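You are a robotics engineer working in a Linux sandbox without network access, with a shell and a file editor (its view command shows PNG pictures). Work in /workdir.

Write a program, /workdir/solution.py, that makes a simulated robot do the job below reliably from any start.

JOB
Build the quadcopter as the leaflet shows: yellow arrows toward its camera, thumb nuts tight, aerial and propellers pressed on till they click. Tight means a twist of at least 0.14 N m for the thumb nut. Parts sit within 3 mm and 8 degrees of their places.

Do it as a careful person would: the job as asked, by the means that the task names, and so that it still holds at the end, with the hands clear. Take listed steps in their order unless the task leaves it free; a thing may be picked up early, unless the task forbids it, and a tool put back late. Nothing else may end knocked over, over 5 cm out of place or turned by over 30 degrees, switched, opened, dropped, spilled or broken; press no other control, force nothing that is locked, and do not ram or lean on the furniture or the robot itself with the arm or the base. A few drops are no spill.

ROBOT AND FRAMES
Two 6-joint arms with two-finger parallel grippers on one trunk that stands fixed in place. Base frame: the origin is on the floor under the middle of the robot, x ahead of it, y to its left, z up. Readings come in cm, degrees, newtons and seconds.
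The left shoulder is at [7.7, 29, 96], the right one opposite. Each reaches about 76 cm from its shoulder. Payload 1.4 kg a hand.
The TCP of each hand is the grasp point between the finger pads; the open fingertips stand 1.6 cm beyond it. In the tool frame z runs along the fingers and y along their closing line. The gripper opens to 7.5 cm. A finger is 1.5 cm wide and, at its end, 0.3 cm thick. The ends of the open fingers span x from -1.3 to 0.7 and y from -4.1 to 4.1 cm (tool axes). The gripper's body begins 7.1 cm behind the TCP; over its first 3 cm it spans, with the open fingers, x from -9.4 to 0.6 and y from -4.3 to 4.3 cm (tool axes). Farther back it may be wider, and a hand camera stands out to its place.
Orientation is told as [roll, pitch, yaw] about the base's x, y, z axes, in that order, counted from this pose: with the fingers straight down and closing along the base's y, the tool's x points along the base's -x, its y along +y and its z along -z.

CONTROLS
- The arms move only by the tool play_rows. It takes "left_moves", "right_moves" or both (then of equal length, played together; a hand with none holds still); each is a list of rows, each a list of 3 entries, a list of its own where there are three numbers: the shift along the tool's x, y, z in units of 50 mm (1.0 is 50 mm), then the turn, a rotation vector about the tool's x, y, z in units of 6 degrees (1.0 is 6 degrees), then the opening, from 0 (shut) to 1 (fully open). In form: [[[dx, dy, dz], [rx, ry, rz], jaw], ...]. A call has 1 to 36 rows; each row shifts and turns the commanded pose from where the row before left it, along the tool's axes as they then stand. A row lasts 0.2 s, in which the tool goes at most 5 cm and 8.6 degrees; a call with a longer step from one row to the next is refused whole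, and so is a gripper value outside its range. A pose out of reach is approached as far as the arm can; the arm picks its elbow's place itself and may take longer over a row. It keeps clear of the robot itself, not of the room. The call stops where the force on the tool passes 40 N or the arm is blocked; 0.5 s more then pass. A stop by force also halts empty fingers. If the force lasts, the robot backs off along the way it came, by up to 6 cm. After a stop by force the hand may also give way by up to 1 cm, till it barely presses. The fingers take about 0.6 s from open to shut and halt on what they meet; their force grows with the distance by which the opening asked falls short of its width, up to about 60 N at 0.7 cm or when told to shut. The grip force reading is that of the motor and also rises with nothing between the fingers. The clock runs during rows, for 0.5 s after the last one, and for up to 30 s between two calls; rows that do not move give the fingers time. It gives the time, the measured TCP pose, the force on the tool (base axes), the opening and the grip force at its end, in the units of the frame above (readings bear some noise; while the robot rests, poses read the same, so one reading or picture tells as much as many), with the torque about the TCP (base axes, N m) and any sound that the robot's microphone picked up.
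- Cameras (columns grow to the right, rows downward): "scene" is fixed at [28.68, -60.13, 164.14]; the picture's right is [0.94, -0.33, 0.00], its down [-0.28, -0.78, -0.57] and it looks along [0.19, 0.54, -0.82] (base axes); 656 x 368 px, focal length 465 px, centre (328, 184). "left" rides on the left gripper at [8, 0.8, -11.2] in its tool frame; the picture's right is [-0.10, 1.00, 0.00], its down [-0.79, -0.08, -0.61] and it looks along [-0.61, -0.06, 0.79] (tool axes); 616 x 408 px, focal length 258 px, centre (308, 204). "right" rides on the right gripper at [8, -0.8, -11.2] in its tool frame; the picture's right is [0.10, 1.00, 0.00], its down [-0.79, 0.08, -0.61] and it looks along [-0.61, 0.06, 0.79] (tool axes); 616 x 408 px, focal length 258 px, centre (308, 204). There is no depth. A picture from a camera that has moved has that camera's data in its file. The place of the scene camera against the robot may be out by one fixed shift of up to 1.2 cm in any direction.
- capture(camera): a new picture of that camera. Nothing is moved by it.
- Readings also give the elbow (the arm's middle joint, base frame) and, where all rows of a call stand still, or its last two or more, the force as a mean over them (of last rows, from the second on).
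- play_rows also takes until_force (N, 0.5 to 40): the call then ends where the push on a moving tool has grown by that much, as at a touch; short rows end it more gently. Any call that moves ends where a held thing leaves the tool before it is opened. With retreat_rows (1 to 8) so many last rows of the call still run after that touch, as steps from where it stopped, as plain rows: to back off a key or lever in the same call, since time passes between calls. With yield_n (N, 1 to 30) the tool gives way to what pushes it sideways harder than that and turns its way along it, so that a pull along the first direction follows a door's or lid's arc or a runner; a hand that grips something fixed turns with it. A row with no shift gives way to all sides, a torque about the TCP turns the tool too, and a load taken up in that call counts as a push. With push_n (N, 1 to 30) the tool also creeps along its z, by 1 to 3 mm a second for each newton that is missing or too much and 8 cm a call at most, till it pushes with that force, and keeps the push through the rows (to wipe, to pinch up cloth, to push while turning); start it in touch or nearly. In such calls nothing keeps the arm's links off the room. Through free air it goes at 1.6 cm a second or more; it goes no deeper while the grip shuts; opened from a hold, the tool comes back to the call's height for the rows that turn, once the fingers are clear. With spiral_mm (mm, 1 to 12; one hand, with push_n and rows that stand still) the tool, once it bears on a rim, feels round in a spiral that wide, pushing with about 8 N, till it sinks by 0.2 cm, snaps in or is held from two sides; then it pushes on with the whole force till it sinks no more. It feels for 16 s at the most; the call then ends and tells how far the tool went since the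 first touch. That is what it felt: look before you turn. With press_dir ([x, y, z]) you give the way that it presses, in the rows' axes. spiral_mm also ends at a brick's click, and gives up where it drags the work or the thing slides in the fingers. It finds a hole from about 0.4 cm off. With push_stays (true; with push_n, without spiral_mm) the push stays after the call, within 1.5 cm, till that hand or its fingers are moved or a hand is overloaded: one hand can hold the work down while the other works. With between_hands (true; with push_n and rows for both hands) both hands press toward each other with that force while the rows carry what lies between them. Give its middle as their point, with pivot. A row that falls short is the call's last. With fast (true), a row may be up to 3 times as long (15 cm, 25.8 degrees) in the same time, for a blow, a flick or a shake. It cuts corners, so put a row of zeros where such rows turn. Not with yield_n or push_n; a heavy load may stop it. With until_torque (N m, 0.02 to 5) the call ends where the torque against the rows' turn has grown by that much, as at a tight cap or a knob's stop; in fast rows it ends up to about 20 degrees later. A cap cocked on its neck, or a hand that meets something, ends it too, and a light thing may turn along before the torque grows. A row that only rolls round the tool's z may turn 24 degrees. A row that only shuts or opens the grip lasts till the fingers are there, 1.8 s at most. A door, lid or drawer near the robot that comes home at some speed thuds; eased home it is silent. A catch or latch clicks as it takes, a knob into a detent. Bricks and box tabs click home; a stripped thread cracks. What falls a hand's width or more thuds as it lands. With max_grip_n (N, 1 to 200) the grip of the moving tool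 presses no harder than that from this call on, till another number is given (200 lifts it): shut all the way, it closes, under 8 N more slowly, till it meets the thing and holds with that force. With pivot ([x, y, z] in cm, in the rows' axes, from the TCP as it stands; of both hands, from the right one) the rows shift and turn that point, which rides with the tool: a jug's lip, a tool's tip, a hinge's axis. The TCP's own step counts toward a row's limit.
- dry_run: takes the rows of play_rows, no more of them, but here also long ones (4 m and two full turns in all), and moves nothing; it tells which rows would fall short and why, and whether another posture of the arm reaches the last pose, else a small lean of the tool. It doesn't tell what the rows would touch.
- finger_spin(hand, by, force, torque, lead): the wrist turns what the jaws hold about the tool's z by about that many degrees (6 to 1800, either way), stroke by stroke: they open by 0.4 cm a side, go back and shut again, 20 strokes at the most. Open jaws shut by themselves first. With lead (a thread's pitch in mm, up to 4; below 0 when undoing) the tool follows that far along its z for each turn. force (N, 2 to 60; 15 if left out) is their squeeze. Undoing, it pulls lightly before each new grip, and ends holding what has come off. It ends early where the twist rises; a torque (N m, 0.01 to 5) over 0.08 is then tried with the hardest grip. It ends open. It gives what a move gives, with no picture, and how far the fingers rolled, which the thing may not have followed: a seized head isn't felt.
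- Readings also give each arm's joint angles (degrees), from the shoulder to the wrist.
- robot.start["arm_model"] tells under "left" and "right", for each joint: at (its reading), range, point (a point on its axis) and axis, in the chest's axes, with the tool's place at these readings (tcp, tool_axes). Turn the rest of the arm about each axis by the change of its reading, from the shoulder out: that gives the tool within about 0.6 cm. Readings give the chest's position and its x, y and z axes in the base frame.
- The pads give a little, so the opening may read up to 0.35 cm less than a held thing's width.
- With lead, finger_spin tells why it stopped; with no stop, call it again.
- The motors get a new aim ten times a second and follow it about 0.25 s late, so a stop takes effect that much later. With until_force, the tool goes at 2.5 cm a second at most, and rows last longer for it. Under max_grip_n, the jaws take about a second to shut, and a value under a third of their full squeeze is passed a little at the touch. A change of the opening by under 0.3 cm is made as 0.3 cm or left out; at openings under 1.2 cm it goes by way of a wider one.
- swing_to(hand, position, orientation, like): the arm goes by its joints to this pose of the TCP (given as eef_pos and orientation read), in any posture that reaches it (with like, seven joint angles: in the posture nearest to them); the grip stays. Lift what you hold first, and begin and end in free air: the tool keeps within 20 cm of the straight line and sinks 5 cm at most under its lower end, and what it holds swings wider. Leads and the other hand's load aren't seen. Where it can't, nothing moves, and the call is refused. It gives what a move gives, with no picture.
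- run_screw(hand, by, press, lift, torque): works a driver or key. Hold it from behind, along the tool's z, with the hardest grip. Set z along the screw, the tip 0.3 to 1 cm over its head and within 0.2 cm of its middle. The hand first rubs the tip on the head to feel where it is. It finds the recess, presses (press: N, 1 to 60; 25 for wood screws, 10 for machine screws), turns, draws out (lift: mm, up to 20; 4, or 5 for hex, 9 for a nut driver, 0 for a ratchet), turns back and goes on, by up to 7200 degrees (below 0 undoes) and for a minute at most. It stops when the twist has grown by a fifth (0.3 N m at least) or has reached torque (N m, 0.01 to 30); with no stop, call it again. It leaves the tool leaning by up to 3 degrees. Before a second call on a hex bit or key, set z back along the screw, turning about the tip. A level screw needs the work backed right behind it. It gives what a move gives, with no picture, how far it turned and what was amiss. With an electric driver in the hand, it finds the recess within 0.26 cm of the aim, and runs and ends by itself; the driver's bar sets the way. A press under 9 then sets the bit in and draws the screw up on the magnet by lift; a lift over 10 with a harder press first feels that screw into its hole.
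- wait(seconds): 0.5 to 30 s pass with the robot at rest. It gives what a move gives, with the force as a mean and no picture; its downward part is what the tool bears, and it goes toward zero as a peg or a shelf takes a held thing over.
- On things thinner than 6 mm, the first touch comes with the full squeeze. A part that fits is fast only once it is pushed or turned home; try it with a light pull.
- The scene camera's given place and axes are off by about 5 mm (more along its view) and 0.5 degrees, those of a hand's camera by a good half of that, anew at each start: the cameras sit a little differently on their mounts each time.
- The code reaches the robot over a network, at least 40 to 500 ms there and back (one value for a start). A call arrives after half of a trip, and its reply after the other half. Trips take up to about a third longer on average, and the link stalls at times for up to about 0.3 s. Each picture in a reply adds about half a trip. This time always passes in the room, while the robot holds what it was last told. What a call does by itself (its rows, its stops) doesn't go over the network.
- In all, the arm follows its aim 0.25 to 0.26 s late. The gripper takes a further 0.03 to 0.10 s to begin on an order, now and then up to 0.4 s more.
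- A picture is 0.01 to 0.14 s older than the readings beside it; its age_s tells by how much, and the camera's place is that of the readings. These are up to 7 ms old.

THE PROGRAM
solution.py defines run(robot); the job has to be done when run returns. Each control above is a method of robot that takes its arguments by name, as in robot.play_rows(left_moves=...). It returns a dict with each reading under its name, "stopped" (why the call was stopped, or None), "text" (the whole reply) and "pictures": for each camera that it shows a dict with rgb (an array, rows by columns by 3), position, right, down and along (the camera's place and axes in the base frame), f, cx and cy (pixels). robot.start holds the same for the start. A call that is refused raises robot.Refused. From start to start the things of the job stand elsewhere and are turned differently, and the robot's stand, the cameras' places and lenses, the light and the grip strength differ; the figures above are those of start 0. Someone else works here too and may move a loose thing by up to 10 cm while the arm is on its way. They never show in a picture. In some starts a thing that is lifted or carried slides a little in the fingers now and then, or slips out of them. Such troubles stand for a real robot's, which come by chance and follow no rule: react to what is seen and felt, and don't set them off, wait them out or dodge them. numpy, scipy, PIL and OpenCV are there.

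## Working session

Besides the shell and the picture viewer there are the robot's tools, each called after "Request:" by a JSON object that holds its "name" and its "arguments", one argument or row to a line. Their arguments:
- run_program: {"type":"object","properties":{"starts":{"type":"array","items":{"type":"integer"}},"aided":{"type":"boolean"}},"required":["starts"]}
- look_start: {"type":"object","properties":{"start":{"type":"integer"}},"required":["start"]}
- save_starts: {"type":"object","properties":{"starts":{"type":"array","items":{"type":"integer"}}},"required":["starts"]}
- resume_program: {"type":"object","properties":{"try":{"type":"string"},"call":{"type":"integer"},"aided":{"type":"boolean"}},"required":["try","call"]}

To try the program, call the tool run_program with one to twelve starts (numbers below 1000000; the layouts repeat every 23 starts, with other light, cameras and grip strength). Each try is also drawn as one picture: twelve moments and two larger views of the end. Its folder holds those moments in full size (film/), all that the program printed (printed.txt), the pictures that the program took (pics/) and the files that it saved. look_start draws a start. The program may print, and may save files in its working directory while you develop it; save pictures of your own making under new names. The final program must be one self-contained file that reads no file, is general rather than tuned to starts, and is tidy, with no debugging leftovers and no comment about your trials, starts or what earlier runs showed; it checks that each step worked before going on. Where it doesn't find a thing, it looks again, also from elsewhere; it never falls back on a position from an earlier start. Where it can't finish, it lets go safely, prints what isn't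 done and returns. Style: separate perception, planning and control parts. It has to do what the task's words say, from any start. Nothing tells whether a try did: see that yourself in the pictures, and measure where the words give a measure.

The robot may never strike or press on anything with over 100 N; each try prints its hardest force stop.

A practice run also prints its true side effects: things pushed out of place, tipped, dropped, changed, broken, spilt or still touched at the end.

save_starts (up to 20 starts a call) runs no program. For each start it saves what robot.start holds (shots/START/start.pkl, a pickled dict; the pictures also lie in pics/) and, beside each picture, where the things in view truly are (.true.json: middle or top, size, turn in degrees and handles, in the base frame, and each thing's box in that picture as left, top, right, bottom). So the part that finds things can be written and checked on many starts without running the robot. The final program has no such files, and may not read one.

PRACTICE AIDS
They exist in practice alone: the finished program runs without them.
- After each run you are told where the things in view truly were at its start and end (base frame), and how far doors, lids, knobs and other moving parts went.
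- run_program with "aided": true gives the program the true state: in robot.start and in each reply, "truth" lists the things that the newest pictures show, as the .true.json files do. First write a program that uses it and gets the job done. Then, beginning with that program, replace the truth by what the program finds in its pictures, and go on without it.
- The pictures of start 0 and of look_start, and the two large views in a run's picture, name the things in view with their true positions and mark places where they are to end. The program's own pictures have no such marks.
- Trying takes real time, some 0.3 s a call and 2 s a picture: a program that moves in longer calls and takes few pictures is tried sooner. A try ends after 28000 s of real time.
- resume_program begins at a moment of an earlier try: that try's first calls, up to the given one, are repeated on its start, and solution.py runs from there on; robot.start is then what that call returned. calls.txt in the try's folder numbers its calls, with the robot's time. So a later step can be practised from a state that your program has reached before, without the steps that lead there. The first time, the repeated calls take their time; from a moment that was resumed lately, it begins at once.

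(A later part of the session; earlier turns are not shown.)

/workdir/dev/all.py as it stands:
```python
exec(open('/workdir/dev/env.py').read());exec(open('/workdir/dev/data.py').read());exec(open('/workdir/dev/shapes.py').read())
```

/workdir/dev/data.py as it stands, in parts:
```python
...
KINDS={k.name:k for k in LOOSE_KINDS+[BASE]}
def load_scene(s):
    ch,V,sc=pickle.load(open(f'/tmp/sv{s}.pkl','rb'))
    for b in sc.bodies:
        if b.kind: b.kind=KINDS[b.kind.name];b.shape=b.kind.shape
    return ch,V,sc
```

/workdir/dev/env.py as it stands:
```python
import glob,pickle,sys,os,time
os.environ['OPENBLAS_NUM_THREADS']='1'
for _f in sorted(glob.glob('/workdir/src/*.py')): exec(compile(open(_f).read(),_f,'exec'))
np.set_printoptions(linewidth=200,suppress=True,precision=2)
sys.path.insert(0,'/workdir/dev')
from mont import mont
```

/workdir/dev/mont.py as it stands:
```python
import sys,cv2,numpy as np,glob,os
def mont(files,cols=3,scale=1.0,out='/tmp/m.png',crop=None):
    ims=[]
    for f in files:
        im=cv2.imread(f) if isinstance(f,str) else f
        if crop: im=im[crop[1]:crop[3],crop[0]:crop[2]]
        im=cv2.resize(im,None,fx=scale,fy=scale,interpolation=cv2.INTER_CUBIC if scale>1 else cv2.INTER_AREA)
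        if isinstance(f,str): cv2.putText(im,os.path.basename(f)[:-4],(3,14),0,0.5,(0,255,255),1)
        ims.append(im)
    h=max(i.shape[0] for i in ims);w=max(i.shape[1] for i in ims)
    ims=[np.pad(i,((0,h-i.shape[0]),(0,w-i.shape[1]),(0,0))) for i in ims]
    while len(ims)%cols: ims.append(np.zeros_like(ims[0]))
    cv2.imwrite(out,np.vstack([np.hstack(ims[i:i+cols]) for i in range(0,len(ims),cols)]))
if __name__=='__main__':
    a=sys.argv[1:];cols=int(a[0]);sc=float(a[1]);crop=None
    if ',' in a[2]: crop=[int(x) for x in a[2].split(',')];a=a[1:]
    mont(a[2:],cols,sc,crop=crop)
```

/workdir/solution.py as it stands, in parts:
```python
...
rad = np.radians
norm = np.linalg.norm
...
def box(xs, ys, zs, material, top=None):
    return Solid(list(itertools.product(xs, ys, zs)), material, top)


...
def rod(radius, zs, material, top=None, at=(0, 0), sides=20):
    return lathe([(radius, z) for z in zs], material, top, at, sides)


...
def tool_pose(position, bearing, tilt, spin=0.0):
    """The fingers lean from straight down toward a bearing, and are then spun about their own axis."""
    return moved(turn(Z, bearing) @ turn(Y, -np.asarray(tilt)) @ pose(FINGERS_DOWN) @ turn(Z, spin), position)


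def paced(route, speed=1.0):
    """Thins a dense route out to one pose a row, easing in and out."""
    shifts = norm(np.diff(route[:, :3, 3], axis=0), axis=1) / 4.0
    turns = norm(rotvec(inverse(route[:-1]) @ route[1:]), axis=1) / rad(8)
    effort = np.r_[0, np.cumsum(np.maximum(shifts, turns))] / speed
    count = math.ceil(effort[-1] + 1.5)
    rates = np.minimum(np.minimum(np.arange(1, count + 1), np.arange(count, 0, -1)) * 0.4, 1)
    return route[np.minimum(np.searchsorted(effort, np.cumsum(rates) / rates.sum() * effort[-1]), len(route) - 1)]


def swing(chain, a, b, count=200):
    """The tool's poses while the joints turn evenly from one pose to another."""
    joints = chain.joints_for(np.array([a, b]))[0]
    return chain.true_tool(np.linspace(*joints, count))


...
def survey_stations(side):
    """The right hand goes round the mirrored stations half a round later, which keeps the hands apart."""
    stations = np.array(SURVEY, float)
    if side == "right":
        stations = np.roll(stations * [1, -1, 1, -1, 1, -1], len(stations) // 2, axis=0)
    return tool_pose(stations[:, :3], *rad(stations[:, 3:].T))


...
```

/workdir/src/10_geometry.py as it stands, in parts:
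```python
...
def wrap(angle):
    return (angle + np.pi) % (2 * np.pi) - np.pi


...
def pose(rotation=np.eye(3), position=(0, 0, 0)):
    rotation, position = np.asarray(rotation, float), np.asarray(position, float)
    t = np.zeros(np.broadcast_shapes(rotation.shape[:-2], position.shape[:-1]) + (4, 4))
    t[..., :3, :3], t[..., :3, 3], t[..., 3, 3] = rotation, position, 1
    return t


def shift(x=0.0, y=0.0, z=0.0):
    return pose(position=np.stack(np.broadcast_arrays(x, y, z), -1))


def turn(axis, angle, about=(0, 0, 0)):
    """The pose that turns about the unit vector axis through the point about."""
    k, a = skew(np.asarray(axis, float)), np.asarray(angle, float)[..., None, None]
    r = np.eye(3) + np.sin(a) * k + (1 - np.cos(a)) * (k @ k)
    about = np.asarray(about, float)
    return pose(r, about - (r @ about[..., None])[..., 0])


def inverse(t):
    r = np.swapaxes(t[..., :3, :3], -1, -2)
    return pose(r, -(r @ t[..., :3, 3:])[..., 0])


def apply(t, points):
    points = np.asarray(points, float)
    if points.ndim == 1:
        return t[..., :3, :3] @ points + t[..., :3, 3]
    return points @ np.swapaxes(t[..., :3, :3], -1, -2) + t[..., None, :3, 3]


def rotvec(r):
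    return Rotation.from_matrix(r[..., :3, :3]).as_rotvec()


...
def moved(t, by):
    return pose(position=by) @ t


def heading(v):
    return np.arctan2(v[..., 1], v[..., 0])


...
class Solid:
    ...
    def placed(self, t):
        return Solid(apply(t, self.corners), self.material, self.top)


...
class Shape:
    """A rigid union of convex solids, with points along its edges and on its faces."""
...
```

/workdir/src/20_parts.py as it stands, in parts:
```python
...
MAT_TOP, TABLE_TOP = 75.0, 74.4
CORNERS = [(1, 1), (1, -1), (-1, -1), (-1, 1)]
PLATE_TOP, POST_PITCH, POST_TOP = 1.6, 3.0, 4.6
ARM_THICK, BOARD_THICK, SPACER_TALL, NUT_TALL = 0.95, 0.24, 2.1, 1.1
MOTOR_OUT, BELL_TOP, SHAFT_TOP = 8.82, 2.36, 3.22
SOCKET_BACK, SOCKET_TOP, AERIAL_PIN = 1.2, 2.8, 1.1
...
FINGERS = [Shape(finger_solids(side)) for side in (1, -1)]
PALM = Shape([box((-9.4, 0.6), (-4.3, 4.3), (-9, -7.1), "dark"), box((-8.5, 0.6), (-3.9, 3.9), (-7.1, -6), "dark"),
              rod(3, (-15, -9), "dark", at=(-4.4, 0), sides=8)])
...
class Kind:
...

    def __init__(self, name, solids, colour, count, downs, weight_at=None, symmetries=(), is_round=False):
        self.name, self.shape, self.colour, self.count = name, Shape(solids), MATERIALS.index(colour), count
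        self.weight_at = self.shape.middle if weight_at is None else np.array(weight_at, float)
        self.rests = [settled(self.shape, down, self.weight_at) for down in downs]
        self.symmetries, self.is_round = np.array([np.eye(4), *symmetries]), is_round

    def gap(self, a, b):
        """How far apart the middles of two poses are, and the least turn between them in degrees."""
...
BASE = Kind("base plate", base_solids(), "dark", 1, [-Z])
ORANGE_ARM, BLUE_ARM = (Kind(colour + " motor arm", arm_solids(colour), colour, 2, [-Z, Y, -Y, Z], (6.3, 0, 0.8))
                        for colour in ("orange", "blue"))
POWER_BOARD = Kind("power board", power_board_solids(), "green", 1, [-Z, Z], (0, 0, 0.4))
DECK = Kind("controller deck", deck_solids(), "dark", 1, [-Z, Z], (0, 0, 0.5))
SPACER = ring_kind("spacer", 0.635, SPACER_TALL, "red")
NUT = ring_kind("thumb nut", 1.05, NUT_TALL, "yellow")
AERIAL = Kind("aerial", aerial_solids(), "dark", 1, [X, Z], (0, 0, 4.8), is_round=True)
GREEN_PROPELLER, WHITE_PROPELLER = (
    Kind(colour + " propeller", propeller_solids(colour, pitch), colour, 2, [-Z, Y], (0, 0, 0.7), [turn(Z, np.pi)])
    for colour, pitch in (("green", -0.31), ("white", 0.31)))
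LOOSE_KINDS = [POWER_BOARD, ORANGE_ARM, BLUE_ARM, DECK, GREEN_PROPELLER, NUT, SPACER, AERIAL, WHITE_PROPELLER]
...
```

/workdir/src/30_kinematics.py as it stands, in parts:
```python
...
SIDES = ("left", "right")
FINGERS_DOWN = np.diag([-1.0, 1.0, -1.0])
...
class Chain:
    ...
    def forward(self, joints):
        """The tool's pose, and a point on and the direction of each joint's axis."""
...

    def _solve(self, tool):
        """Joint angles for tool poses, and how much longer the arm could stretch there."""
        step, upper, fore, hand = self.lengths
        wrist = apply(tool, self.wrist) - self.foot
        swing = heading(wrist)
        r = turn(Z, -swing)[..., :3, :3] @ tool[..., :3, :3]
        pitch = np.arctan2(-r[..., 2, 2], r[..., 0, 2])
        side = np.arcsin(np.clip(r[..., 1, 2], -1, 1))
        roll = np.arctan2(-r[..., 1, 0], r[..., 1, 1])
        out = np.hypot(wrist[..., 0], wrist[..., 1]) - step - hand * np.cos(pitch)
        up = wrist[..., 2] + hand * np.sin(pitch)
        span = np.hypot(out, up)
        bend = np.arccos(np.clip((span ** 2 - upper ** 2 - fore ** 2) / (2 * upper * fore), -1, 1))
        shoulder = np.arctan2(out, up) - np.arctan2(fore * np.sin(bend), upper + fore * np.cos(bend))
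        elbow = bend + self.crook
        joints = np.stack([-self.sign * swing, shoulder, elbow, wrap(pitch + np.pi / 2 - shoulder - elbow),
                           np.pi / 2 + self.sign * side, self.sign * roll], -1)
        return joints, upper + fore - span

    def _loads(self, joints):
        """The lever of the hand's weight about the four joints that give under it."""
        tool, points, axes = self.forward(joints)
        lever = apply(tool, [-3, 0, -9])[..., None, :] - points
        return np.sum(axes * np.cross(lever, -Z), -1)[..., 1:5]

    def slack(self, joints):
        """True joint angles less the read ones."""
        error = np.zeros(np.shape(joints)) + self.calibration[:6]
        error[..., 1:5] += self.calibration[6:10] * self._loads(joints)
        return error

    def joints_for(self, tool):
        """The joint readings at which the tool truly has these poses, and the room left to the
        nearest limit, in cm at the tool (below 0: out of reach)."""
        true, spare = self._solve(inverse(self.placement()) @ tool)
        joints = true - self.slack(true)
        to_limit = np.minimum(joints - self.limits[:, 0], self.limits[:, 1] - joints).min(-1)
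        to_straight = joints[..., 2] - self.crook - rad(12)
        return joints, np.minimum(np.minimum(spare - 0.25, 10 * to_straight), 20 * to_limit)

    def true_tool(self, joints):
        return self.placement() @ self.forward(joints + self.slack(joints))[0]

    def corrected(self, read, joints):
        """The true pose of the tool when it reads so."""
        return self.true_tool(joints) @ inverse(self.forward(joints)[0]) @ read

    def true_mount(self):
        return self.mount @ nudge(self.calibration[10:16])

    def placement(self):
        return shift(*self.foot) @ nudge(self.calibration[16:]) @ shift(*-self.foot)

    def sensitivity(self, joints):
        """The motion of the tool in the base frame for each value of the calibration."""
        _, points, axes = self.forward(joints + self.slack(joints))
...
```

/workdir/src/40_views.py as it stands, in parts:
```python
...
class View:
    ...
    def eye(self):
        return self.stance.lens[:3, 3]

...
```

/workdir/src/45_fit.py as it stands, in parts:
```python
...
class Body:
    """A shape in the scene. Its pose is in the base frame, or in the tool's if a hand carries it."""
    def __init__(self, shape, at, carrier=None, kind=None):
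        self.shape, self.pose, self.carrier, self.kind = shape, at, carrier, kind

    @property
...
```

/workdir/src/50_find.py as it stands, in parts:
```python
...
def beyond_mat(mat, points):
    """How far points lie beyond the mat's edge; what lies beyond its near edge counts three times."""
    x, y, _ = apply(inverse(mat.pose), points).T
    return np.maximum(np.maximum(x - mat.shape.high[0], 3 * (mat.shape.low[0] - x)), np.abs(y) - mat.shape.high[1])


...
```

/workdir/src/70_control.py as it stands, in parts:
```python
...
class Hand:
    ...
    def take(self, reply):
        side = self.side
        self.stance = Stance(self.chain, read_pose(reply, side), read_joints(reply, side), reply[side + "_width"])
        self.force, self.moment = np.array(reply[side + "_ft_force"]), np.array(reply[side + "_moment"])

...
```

```bash
cd /workdir
cat > src/60_plan.py <<'E'


# =================================================================================== planning: room

def tool_pose(position, bearing, lean, spin=0.0):
    """The fingers lean from straight down toward a bearing, and are then spun about their own axis."""
    return moved(turn(Z, bearing) @ turn(Y, -np.asarray(lean)) @ pose(FINGERS_DOWN) @ turn(Z, spin), position)


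def thinned(points, spacing):
    return points[np.unique(np.round(points / spacing), axis=0, return_index=True)[1]]


def hand_clouds():
    """Points on the fingertips, the fingers and the rest of the hand, each with the side that it opens to."""
    finger = FINGERS[0]
    tip = finger.cloud[finger.cloud[:, 2] > -0.9]
    tip = np.vstack([finger.solids[0].corners, thinned(tip[tip[:, 2] < 1.2], 0.55), [(0, 0, 1.55), (0, 0.22, 1.55)]])
    shank = thinned(finger.cloud[finger.cloud[:, 2] < -1.2], 1.2)
    camera = box((-1.5, 1.5), (-2.3, 2.3), (-2.6, 0.2), "dark").placed(shift(8, 0, -11.2) @ turn(Y, rad(-37.7)))
    rest = Shape([*PALM.solids, camera, box((-2, 8), (-1.5, 1.5), (-14, -12), "dark"),
                  rod(3.6, (-20, -13), "dark", at=(-4.4, 0), sides=8)], spacing=0.5)
    rest = np.vstack([camera.corners, thinned(rest.cloud, 2.2)])
    pairs = [np.vstack([np.c_[points * [1, side, 1], np.full(len(points), side / 2)] for side in (1, -1)]) for points in (tip, shank)]
    return [cloud.astype(np.float32) for cloud in (*pairs, np.c_[rest, np.zeros(len(rest))])]


FINGERTIPS, SHANKS, HAND_BULK = hand_clouds()
# What may stand round the mat, in its axes: the leaflet behind it, and other things at its sides.
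SURROUNDINGS = Shape([box((-21.5, 60), (-90, 90), (-1, TABLE_TOP - MAT_TOP), "white"),
                      *(box((21 + 1.2 * k, 60), (-90, 90), (0, 4 + 5 * k), "white") for k in range(6)),
                      *(box((-21, 60), (54 * side, 90 * side), (0, 10), "white") for side in (1, -1))], spacing=20)


class Relief:
    """The heights of bodies on a grid, once for each of three margins round them."""
    CELL, MARGINS, LOW, SIZE = 0.1, (0.12, 0.45, 1.0), np.array([15, -75], np.float32), (800, 1500)

    def __init__(self, bodies):
        solids = [apply(body.pose, solid.corners) for body in bodies for solid in body.shape.solids]
        self.heights = np.zeros((len(self.MARGINS), *self.SIZE), np.float32)
        for corners in sorted(solids, key=lambda corners: corners[:, 2].max()):
            outline = cv2.convexHull(np.round(8 * ((corners[:, :2] - self.LOW) / self.CELL - 0.5))[:, ::-1].astype(np.int32))
            for layer, margin in zip(self.heights, self.MARGINS):
                cv2.fillConvexPoly(layer, outline, corners[:, 2].max(), shift=3)
                cv2.polylines(layer, [outline], True, corners[:, 2].max(), round(2 * margin / self.CELL), shift=3)

    def gaps(self, poses, points, margins, widths=0.0):
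        """For each margin and pose, the least height of the points over the relief.

        A fourth column of the points tells what share of the width they move along y.
        """
        points = np.c_[points[:, :3], np.ones(len(points)), points[:, 3:].sum(1)].T.astype(np.float32)
        rows = np.concatenate([poses[:, :3], poses[:, :3, 1:2] * np.reshape(widths, (-1, 1, 1))], 2).astype(np.float32)
        rows[:, :2, 3] -= self.LOW
        rows[:, :2] /= self.CELL
        gaps = np.zeros((len(margins), len(poses)))
        for first in range(0, len(poses), 1000):
            x, y, z = np.swapaxes(rows[first:first + 1000], 0, 1) @ points
            cells = x.astype(np.int32) * self.SIZE[1] + y.astype(np.int32)
            gaps[:, first:first + 1000] = [(z - self.heights[k].take(cells, mode="clip")).min(1) for k in margins]
        return gaps

    def hand_cost(self, tools, widths):
        """How tight it is for a hand to come straight down to these poses; infinite where it would touch."""
        costs, rows = np.zeros(len(tools)), np.arange(len(tools))
        widths = np.broadcast_to(widths, len(tools))
        for cloud, margins, least, ample in ((FINGERTIPS, (0, 1, 2), 0.12, 0.4), (HAND_BULK, (2,), 0.4, 2), (SHANKS, (1, 2), 0.2, 0.6)):
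            gaps = self.gaps(tools[rows], cloud, margins, widths[rows])
            costs[rows] += np.where(gaps[0] < least, np.inf, 0.5 * np.clip((ample - gaps) / (ample - least), 0, 1).sum(0))
            rows = rows[np.isfinite(costs[rows])]
        return costs


def reach_cost(chain, tools):
    """How near to the arm's limits it is to be at these poses, and a little over them."""
    room = chain.room(tools)
    rows = room > 0.3
    room[rows] = np.minimum(room[rows], chain.room(moved(tools[rows], 4 * Z)))
    return np.where(room > 0.3, 0.35 * np.maximum(3 - room, 0), np.inf)


# ================================================================================== planning: grips

def handle(site, bearings, width, cost=0.0, fitting=0.0, depths=(0.15, 0.5, 0.9), leans=range(-50, 61, 10)):
    """Grips on a site of a part: the tool's pose, the width, the cost, and what fitting the part so adds.

    The bearings and leans are in degrees; the depths tell how far the fingertips go past the site.
    """
    return [(tool_pose(site, rad(bearing), rad(lean)) @ shift(0.38 * depth, 0, depth - 1.55), width,
             cost + 0.8 * max(0.9 - depth, 0), fitting + 0.3 * ((lean - 15) / 25) ** 2)
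            for bearing in bearings for lean in leans for depth in depths]


def handles_of(kind):
    all_round, sideways = range(0, 360, 30), range(-140, 141, 10)
    if kind in (ORANGE_ARM, BLUE_ARM):
        bar = [grip for x, fitting in ((2.4, 0), (3.6, 0.4), (6.0, 2.5))
               for grip in handle((x, 0, 0.45), (0, 180), 1.56, 0, fitting, (0.45, 1.0))]
        return (bar + handle((MOTOR_OUT, 0, 1.75), all_round, 2.72, 0.5, np.inf, [0.2], range(-20, 51, 10))
                + handle((MOTOR_OUT, 0, 1.9), (90, 270), 2.72, 1, np.inf, [0.4, 0.9], sideways)
                + handle((MOTOR_OUT, 0, -0.9), (90, 270), 1.55, 1, np.inf, [0.4], range(-180, 180, 10)))
    if kind is POWER_BOARD:
        return handle((0, 0, 1.05), (0, 180), 3.22, depths=(0, 0.2, 0.5)) + handle((0, 0, 1.05), (90, 270), 3.36, depths=(0, 0.2, 0.5))
    if kind is DECK:
        return (handle((0, 0, 1.15), (0, 180), 3.0, depths=(0, 0.25, 0.55)) + handle((0, 0, 1.15), (90, 270), 5.0, 0.3, depths=(0, 0.25, 0.55))
                + handle((-SOCKET_BACK, 0, 2.45), all_round, 1.52, 0.7, 1.5, (0, 0.4), range(0, 61, 10)))
    if kind is SPACER:
        return handle((0, 0, 1.5), [0], 1.27, depths=(0.2, 0.5, 0.8), leans=sideways)
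    if kind is NUT:
        return handle((0, 0, 0.8), [0], 2.1, depths=(0, 0.2, 0.45), leans=sideways)
    if kind is AERIAL:
        return (handle((0, 0, 5.85), [0], 3.8, depths=(0.5, 1.0, 1.4), leans=sideways)
                + handle((0, 0, 1.45), [0], 1.24, 1, np.inf, [0.3], sideways))
    return (handle((0, 0, 0.85), (0, 180), 1.57, depths=(0.1, 0.3, 0.55))
            + handle((0, 0, 1.35), (90, 270), 1.57, 0.5, 2.5, (0, 0.2, 0.4), range(-70, 71, 5)))


class Grips:
    """The ways of holding one kind of part, and the turns of the part that may be made use of.

    Twins leave the part as it is. Skews are turns that the closing fingers give it, and lapses are
    tilts from which it falls back to its rest when it is let go.
    """
    PLAY = 0.45

    def __init__(self, kind):
        grips = [grip for grip in handles_of(kind) if self._spares(kind.shape, *grip[:2])]
        self.kind = kind
        self.poses, self.widths, self.costs, self.fitting_costs = (np.array(column) for column in zip(*grips))
        spins = turn(Z, rad(np.arange(0, 360, 15.0)))
        self.twins = (kind.symmetries[:, None] @ spins).reshape(-1, 4, 4) if kind.is_round else kind.symmetries
        self.skews = rad([0, 12, -12, 24, -24] if kind is POWER_BOARD else [0])
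        self.lapses = rad([0, 10, -10, 20, -20] if kind in PROPELLERS else [0])

    @staticmethod
    def _spares(shape, grip, width):
        """Whether the shut hand keeps off the part but for its pads."""
        points = np.vstack([FINGERTIPS, SHANKS, HAND_BULK])
        return shape.depth(apply(grip, points[:, :3] + (width + 0.3) * points[:, 3:] * Y)).max() < -0.03

    def turns(self, at, picking):
        """The poses that the gripped part may have for a part that lies so, with their cost and the play they need."""
        if picking:
            angles, steps = self.skews, turn(Z, self.skews)
        else:
            angles = self.lapses if at[2, 2] > 0.9 else self.lapses[:1]
            steps = shift(z=0.85 * np.abs(np.sin(angles))) @ turn(X, angles)
        poses = (at @ self.twins[:, None] @ steps).reshape(-1, 4, 4)
        angles = np.tile(np.abs(angles), len(self.twins))
        return poses, 3 * angles, self.PLAY + picking * 2 * np.sin(angles)

    def options(self, poses, costs, plays, others):
        """Tries every grip on the part at each of these poses, of which the first tells how it lies.

        Returns the numbers of the poses and grips that can be used, with the tool's poses, the openings and the costs.
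        """
        tools = poses[:, None] @ self.poses
        turns, grips = np.nonzero((tools[..., 2, 2] < -0.45) & (np.abs(tools[..., 2, 1]) < 0.35))
        tools, openings = tools[turns, grips], self.widths[grips] + 2 * plays[turns]
        costs = costs[turns] + self.costs[grips] + 2 * np.abs(tools[:, 2, 1]) + others.hand_cost(tools, openings)
        costs += np.where(Relief([Body(self.kind.shape, poses[0])]).gaps(tools, FINGERTIPS, [0], openings)[0] < 0.05, np.inf, 0)
        costs += np.where(np.isfinite(others.hand_cost(tools, self.widths[grips])), 0, np.inf)
        usable = np.isfinite(costs)
        return turns[usable], grips[usable], tools[usable], openings[usable], costs[usable]


grips_of = functools.cache(Grips)


# ================================================================================== planning: moves

class Slot:
    """A part's place in the drone, in the base plate's axes, and from how far over it the part is guided."""

    def __init__(self, name, kind, at, entry):
        self.name, self.kind, self.pose, self.entry = name, kind, at, entry


def leaflet_steps():
    """The slots of each step of the leaflet, in its order."""
    names = ["front left", "front right", "rear right", "rear left"]
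    posts = [shift(a * POST_PITCH, b * POST_PITCH) @ turn(Z, math.atan2(b, a)) for a, b in CORNERS]
    levels = np.cumsum([0, ARM_THICK, BOARD_THICK, SPACER_TALL, BOARD_THICK])

    def on_posts(kinds, level):
        return [Slot(f"{name} {kind.name}", kind, post @ shift(z=level), POST_TOP - level) for name, kind, post in zip(names, kinds, posts)]

    def board(kind, level):
        return [Slot(kind.name, kind, shift(z=level), POST_TOP - level)]

    aerial = Slot(AERIAL.name, AERIAL, shift(-SOCKET_BACK, 0, levels[3] + SOCKET_TOP - AERIAL_PIN), AERIAL_PIN)
    propellers = [Slot(f"{name} {kind.name}", kind, post @ shift(MOTOR_OUT, 0, BELL_TOP), SHAFT_TOP - BELL_TOP)
                  for name, kind, post in zip(names, PROPELLERS * 2, posts)]
    return [on_posts([ORANGE_ARM] * 2 + [BLUE_ARM] * 2, 0), board(POWER_BOARD, levels[1]), on_posts([SPACER] * 4, levels[2]),
            board(DECK, levels[3]), on_posts([NUT] * 4, levels[4]), [aerial], propellers]


class Move:
    """One pick and place: which hand takes which part how, and where the part goes.

    The grip is the tool's pose in the axes of the part, once the part has been turned by the twist.
    """

    def __init__(self, part, side, twist, grip, width, opening, cost):
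        self.part, self.side, self.twist, self.grip = part, side, twist, grip
        self.width, self.opening, self.cost = width, opening, cost
        self.target = self.slot = self.rest = None


class Table:
    """The cheapest way for each hand and grip to have a part at one of some places."""

    def __init__(self, grips):
        self.costs = np.full((len(SIDES), len(grips.poses)), np.inf)
        self.ways = np.empty(self.costs.shape, object)

    def offer(self, hand, grips, costs, ways):
        """Takes in costs for these grips; ways gives what is to be kept for a row of them."""
        order = np.argsort(costs)
        for row in order[np.unique(grips[order], return_index=True)[1]]:
            if costs[row] < self.costs[hand, grips[row]]:
                self.costs[hand, grips[row]], self.ways[hand, grips[row]] = costs[row], ways(row)


class Planner:
    """Finds the next move that brings a part to its slot, by way of free spots on the mat if need be."""
    MOVE_COST = 3.0

    def __init__(self, scene):
        self.scene, self.random = scene, np.random.default_rng(0)

    def relief(self, *left_out):
        bodies = [body for body in self.scene.bodies if body not in left_out]
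        return Relief(bodies + [Body(SURROUNDINGS, self.scene.mat.pose)])

    def next_move(self, slots):
        """The best move for any of these slots; else one that clears the way for it; else None."""
        rearmost = min(slot.pose[0, 3] for slot in slots)
        for batch in ([slot for slot in slots if slot.pose[0, 3] < rearmost + 1], slots):
            for kind in dict.fromkeys(slot.kind for slot in batch):
                own = [slot for slot in batch if slot.kind is kind]
                move = self._route(kind, own) or self._clearing(kind, own)
                if move:
                    return move
        return None

    def _picks(self, parts, left_out=()):
        grips = grips_of(parts[0].kind)
        table = Table(grips)
        for part in parts:
            poses, costs, plays = grips.turns(part.pose, True)
            turns, numbers, tools, openings, costs = grips.options(poses, costs, plays, self.relief(part, *left_out))
            for hand, chain in enumerate(self.scene.chains):
                table.offer(hand, numbers, costs + reach_cost(chain, tools) + part.failures,
                            lambda row: (part, inverse(part.pose) @ poses[turns[row]], openings[row]))
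        return table

    def _fittings(self, slots, left_out=()):
        grips, others = grips_of(slots[0].kind), self.relief(*left_out)
        table, loose = Table(grips), Relief([body for body in self.scene.loose if body not in left_out])
        for slot in slots:
            at = self.scene.base.pose @ slot.pose
            spins = rad(np.arange(0, 360, 15.0) if slot.kind.is_round or slot.kind in PROPELLERS else np.zeros(1))
            poses, costs = at @ turn(Z, spins), (slot.kind in PROPELLERS) * 1.0 * (np.abs(np.sin(spins)) > 0.1)
            costs = np.where(loose.gaps(poses, slot.kind.shape.cloud, [1])[0] > 0, costs, np.inf)
            turns, numbers, tools, _, costs = grips.options(poses, costs, np.full(len(poses), 0.25), others)
            for hand, chain in enumerate(self.scene.chains):
                table.offer(hand, numbers, costs + reach_cost(chain, tools) + grips.fitting_costs[numbers],
                            lambda row: (poses[turns[row]], slot, None))
        return table

    def spots(self, kind, count, relief):
        """Poses at which a part can lie free on the mat, for each of its rests, with the steps to them."""
        places = self.random.uniform([-16, -40, 0], [10, 40, 0], (8 * count, 3))
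        steps = self.scene.mat.pose @ shift(*places.T) @ turn(Z, self.random.uniform(-np.pi, np.pi, len(places)))
        steps[:, 2], steps[:, :2, 2] = [0, 0, 1, 0], 0
        for rest in kind.rests[:kind.rests_on_mat]:
            free = relief.gaps(steps @ rest, thinned(kind.shape.cloud, 0.8), [2])[0] > -0.1
            free &= beyond_mat(self.scene.mat, apply(steps @ rest, kind.shape.corners[::4]).reshape(-1, 3)).reshape(len(steps), -1).max(1) < -1
            yield rest, steps[free][:count]

    def _spot_tables(self, kind, picking, rest, steps, relief):
        """The cost of each hand and grip at each of the spots, and the pose that the gripped part then has."""
        grips, middle = grips_of(kind), shift(*self.scene.mat.pose[:2, 3])
        poses, costs, plays = grips.turns(middle @ rest, picking)
        turns, numbers, tools, openings, costs = grips.options(poses, costs, plays, Relief([self.scene.mat]))
        tools, poses = steps[:, None] @ inverse(middle) @ tools, steps[:, None] @ inverse(middle) @ poses
        table, chosen = np.full((len(steps), len(SIDES), len(grips.poses)), np.inf), np.zeros((len(steps), len(SIDES), len(grips.poses)), int)
        reach = np.array([reach_cost(chain, tools.reshape(-1, 4, 4)).reshape(tools.shape[:2]) for chain in self.scene.chains])
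        spots, rows = np.nonzero(np.isfinite(reach).any(0))
        room = relief.hand_cost(tools[spots, rows], openings[rows]) + costs[rows]
        for hand in range(len(SIDES)):
            total = room + reach[hand, spots, rows]
            order = np.argsort(-total)
            table[spots[order], hand, numbers[rows[order]]] = total[order]
            chosen[spots[order], hand, numbers[rows[order]]] = turns[rows[order]]
        return table, poses, chosen

    def _route(self, kind, slots):
        parts = [part for part in self.scene.loose if part.kind is kind]
        if not parts:
            return None
        picks, goals = self._picks(parts), self._fittings(slots)
        if np.isinf(picks.costs).all() or np.isinf(goals.costs).all():
            return None
        if (picks.costs + goals.costs).min() > picks.costs.min() + goals.costs.min() + self.MOVE_COST:
            self._add_spots(kind, goals)
        return self._best(kind, picks, goals)

    def _add_spots(self, kind, goals):
        """Adds to the goals the spots from which further moves lead to them."""
        relief, layers = self.relief(), []
        for rest, steps in self.spots(kind, 40 if kind.is_round else 250, relief):
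            if len(steps):
                leaving = self._spot_tables(kind, True, rest, steps, relief)
                same = len(grips_of(kind).skews) == len(grips_of(kind).lapses)
                layers.append((rest, steps, leaving[0], *(leaving if same else self._spot_tables(kind, False, rest, steps, relief))))
        for rest, steps, leaving, arriving, poses, chosen in layers * 4:
            values = (leaving + goals.costs).min((1, 2)) + self.MOVE_COST + 1.5 * (abs(rest[2, 2]) < 0.9)
            totals = arriving + values[:, None, None]
            for hand, (best, costs) in enumerate(zip(totals.argmin(0), totals.min(0))):
                goals.offer(hand, np.arange(len(best)), costs,
                            lambda row: (poses[best[row], chosen[best[row], hand, row]], None, steps[best[row]] @ rest))

    def _best(self, kind, picks, goals):
        totals, grips = picks.costs + goals.costs, grips_of(kind)
        hand, number = np.unravel_index(totals.argmin(), totals.shape)
        if np.isinf(totals[hand, number]):
            return None
        part, twist, opening = picks.ways[hand, number]
        move = Move(part, SIDES[hand], twist, grips.poses[number], grips.widths[number], opening, totals[hand, number])
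        move.target, move.slot, move.rest = goals.ways[hand, number]
        return move

    def _clearing(self, kind, slots):
        return None


# ================================================================================== planning: routes

def paced(route, speed=1.0):
    """Thins a dense route out to one pose a row, easing in and out."""
    shifts = norm(np.diff(route[:, :3, 3], axis=0), axis=1) / 4.0
    turns = norm(rotvec(inverse(route[:-1]) @ route[1:]), axis=1) / rad(8)
    effort = np.r_[0, np.cumsum(np.maximum(shifts, turns))] / speed
    count = math.ceil(effort[-1] + 1.5)
    rates = np.minimum(np.minimum(np.arange(1, count + 1), np.arange(count, 0, -1)) * 0.4, 1)
    return route[np.minimum(np.searchsorted(effort, np.cumsum(rates) / rates.sum() * effort[-1]), len(route) - 1)]


def swing(chain, a, b, count=200):
    """The tool's poses while the joints turn evenly from one pose to another."""
    joints = chain.joints_for(np.array([a, b]))[0]
    return chain.true_tool(np.linspace(*joints, count))


# Left hand's stations for the survey: x, y, z, and bearing, lean and spin in degrees.
SURVEY = [(60, 40, 92, -30, 30, 45), (54, 48, 88, -30, 15, 45), (48, 48, 88, 0, 0, 90), (36, 48, 88, -30, 30, 0),
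          (42, 32, 88, 30, 15, -45), (60, 32, 92, 30, 30, 0), (54, 24, 92, 0, 15, 0), (42, 24, 88, 0, -10, 0),
          (36, 0, 92, 0, 15, 0), (48, 0, 92, -30, 15, 90), (54, 8, 92, -30, 15, 90), (60, 24, 92, -30, 15, 90)]


def survey_stations(side):
    """The right hand goes round the mirrored stations half a round later, which keeps the hands apart."""
    stations = np.array(SURVEY, float)
    if side == "right":
        stations = np.roll(stations * [1, -1, 1, -1, 1, -1], len(stations) // 2, axis=0)
    return tool_pose(stations[:, :3], *rad(stations[:, 3:].T))
E
python3 - <<'E'
import re
p='/workdir/src/20_parts.py';s=open(p).read()
s=s.replace('''        self.symmetries, self.is_round = np.array([np.eye(4), *symmetries]), is_round
''','''        self.symmetries, self.is_round = np.array([np.eye(4), *symmetries]), is_round
        self.rests_on_mat = rests_on_mat
''').replace("symmetries=(), is_round=False):","symmetries=(), is_round=False, rests_on_mat=1):")
s=s.replace("[-Z, Y, -Y, Z], (6.3, 0, 0.8))","[-Z, Y, -Y, Z], (6.3, 0, 0.8), rests_on_mat=3)")
s=s.replace("GREEN_PROPELLER, WHITE_PROPELLER = (\n","GREEN_PROPELLER, WHITE_PROPELLER = PROPELLERS = [\n").replace("(0, 0, 0.7), [turn(Z, np.pi)])","(0, 0, 0.7), [turn(Z, np.pi)], rests_on_mat=2)").replace('''("white", 0.31)))''','''("white", 0.31))]''')
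open(p,'w').write(s)
p='/workdir/src/30_kinematics.py';s=open(p).read()
old=s[s.index("    def _solve(self, tool):"):s.index("    def _loads(")]
new='''    def _solve(self, tool):
        """The true joint angles for tool poses, and how much longer the arm could stretch there."""
        step, upper, fore, hand = self.lengths
        tool = inverse(self.placement()) @ tool
        x, y, z = np.moveaxis(apply(tool, self.wrist) - self.foot, -1, 0)
        out = np.hypot(x, y)
        across = (x[..., None] * tool[..., 1, :3] - y[..., None] * tool[..., 0, :3]) / out[..., None]
        pitch = np.arctan2(-tool[..., 2, 2], (x * tool[..., 0, 2] + y * tool[..., 1, 2]) / out)
        out, up = out - step - hand * np.cos(pitch), z + hand * np.sin(pitch)
        span = np.hypot(out, up)
        bend = np.arccos(np.clip((span ** 2 - upper ** 2 - fore ** 2) / (2 * upper * fore), -1, 1))
        shoulder = np.arctan2(out, up) - np.arctan2(fore * np.sin(bend), upper + fore * np.cos(bend))
        elbow = bend + self.crook
        joints = [-self.sign * np.arctan2(y, x), shoulder, elbow, wrap(pitch + np.pi / 2 - shoulder - elbow),
                  np.pi / 2 + self.sign * np.arcsin(np.clip(across[..., 2], -1, 1)),
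                  self.sign * np.arctan2(-across[..., 0], across[..., 1])]
        return np.stack(joints, -1), upper + fore - span

'''
s=s.replace(old,new)
old=s[s.index("    def joints_for(self, tool):"):s.index("    def true_tool(")]
new='''    def joints_for(self, tool):
        """The joint readings at which the tool truly has these poses."""
        true = self._solve(tool)[0]
        return true - self.slack(true)

    def room(self, tool):
        """How far the tool can move at these poses before the arm meets a limit (below 0: out of reach)."""
        true, spare = self._solve(tool)
        joints = true - self.calibration[:6]
        to_limit = np.minimum(joints - self.limits[:, 0], self.limits[:, 1] - joints).min(-1) - rad(1)
        to_straight = joints[..., 2] - self.crook - rad(12)
        return np.minimum(np.minimum(spare - 0.25, 10 * to_straight), 20 * to_limit)

    def command_for(self, tool):
        """The poses that the arm reads when its tool truly has these."""
        joints = self.joints_for(tool)
        return self.forward(joints)[0] @ inverse(self.true_tool(joints)) @ tool

    def jacobian(self, joints):
        """The shift of the TCP and the turn of the tool, in the base frame, for each joint's turn."""
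        tool, points, axes = self.forward(joints)
        return np.hstack([np.cross(axes, tool[:3, 3] - points), axes]).T

'''
s=s.replace(old,new)
open(p,'w').write(s)
p='/workdir/src/45_fit.py';s=open(p).read()
s=s.replace('''        self.shape, self.pose, self.carrier, self.kind = shape, at, carrier, kind
''','''        self.shape, self.pose, self.carrier, self.kind, self.failures = shape, at, carrier, kind, 0
''')
open(p,'w').write(s)
p='/workdir/src/60_plan.py';s=open(p).read()
s=s.replace("chain.joints_for(np.array([a, b]))[0]","chain.joints_for(np.array([a, b]))")
open(p,'w').write(s)
p='/workdir/dev/data.py';s=open(p).read()
s=s.replace("        if b.kind: b.kind=KINDS[b.kind.name];b.shape=b.kind.shape","        b.failures=0\n        if b.kind: b.kind=KINDS[b.kind.name];b.shape=b.kind.shape")
open(p,'w').write(s)
E
cat > /tmp/p.py <<'E'
exec(open('/workdir/dev/env.py').read());exec(open('/workdir/dev/data.py').read())
verbose='-v' in sys.argv
for s in [int(a) for a in sys.argv[1:] if a!='-v']:
    ch,V,sc=load_scene(s);del V
    sc.base.pose=shift(*sc.base.pose[:2,3],MAT_TOP+1.68)@turn(Z,heading(sc.base.pose[:3,0]))
    pl=Planner(sc);t0=time.time();line=[]
    for step in leaflet_steps():
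        slots=list(step);n=0
        while slots and n<16:
            t=time.time();m=pl.next_move(slots);n+=1
            if m is None:
                line.append('FAIL:'+slots[0].name)
                sl=slots.pop(0);b=[b for b in sc.loose if b.kind is sl.kind];
                print('   fail',s,sl.name,[x.middle for x in b],'pick',[round(pl._picks([x]).costs.min(),1) for x in b],'goal',pl._fittings([sl]).costs.min())
                b=b[0];sc.loose.remove(b);b.pose=sc.base.pose@sl.pose;sc.built.append(b);continue
            a,b=m.part.pose@m.twist@m.grip,m.target@m.grip
            f=lambda T:'(%.0f,%.0f,%.1f) L%.0f b%.0f'%(*T[:3,3],np.degrees(np.arctan2(-T[2,0],-T[2,2])),np.degrees(heading(np.cross(T[:3,1],Z))))
            if verbose:print('%-16s %-5s w%.1f %-28s -> %-28s %-28s cost %.1f  %.1fs'%(m.part.kind.name,m.side,m.width,f(a),f(b),m.slot.name if m.slot else '',m.cost,time.time()-t))
            if m.slot: slots.remove(m.slot);sc.loose.remove(m.part);sc.built.append(m.part);m.part.pose=m.target
            else: m.part.pose=m.rest
        line.append(f'{step[0].kind.name[-6:]} {n}')
    print(s,'%.0fs'%(time.time()-t0),' | '.join(line),flush=True)
E
python3 /tmp/p.py 0 -v
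```

```text
blue motor arm   left  w1.6 (54,39,77.7) L11 b-78        -> (43,-6,77.1) L18 b-13                                     cost 6.2  0.3s
blue motor arm   right w1.6 (41,-6,76.8) L58 b-13        -> (59,7,77.7) L50 b45          rear right blue motor arm    cost 2.5  0.1s
orange motor arm left  w1.6 (47,34,77.0) L11 b90         -> (48,8,77.5) L20 b-45         front right orange motor arm cost 0.6  0.2s
orange motor arm left  w2.7 (60,32,79.6) L39 b60         -> (47,-10,79.5) L33 b-55                                    cost 6.5  0.2s
orange motor arm right w1.6 (52,-13,77.2) L22 b-25       -> (49,-3,78.0) L30 b45         front left orange motor arm  cost 1.3  0.1s
   fail 0 rear left blue motor arm [array([37.64, 37.8 , 76.89])] pick [np.float64(0.0)] goal inf
   fail 0 power board [array([67.34,  6.1 , 75.95])] pick [np.float64(inf)] goal 1.2181424407958987
spacer           left  w1.3 (40,7,77.1) L30 b-18         -> (57,6,79.9) L30 b0           rear right spacer            cost 0.9  0.1s
spacer           right w1.3 (44,-1,76.9) L40 b79         -> (57,-1,79.7) L40 b60         rear left spacer             cost 1.4  0.1s
spacer           left  w1.3 (35,26,77.2) L20 b47         -> (51,5,80.0) L20 b0           front right spacer           cost 0.9  0.1s
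spacer           left  w1.3 (42,17,77.1) L31 b-23        -> (51,-0,79.9) L30 b-30        front left spacer            cost 0.9  0.0s
controller deck  right w3.0 (60,-10,77.1) L40 b56        -> (40,1,77.1) L40 b-43                                      cost 6.0  0.2s
controller deck  right w3.0 (42,-1,77.1) L40 b137        -> (54,2,82.1) L40 b0           controller deck              cost 2.0  0.0s
thumb nut        left  w2.1 (50,-9,77.1) L39 b-15        -> (57,6,82.2) L40 b-75         rear right thumb nut         cost 2.2  0.1s
thumb nut        left  w2.1 (35,6,77.1) L39 b36          -> (57,0,82.2) L40 b-60         rear left thumb nut          cost 2.2  0.1s
thumb nut        right w2.1 (43,-36,77.2) L30 b34        -> (51,-1,82.4) L30 b60         front left thumb nut         cost 1.6  0.1s
   fail 0 front right thumb nut [array([49.11, -4.78, 75.64])] pick [np.float64(inf)] goal 0.7579473231360696
aerial           left  w3.8 (55,26,77.6) L-34 b100       -> (55,2,87.7) L40 b0           aerial                       cost 0.5  0.1s
white propeller  right w1.6 (36,-28,76.8) L53 b30        -> (39,1,77.5) L-40 b151                                     cost 11.5  1.0s
white propeller  right w1.6 (39,1,77.5) L45 b-29         -> (63,-7,81.5) L45 b45         rear left white propeller    cost 5.9  0.1s
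white propeller  right w1.6 (55,-36,77.0) L42 b-12       -> (40,-1,77.7) L-40 b136                                    cost 8.0  0.9s
white propeller  left  w1.6 (40,-2,77.1) L10 b46         -> (45,12,81.1) L10 b-45        front right white propeller  cost 1.5  0.2s
   fail 0 front left green propeller [array([ 49.2 , -28.22,  75.87]), array([ 46.05, -17.28,  75.84])] pick [np.float64(inf), np.float64(inf)] goal 0.9920000000000001
   fail 0 rear right green propeller [array([ 46.05, -17.28,  75.84])] pick [np.float64(inf)] goal 3.4458803069827124
0 4s FAIL:rear left blue motor arm | or arm 6 | FAIL:power board |  board 1 | spacer 4 | r deck 2 | FAIL:front right thumb nut | mb nut 4 | aerial 1 | FAIL:front left green propeller | FAIL:rear right green propeller | peller 6
```

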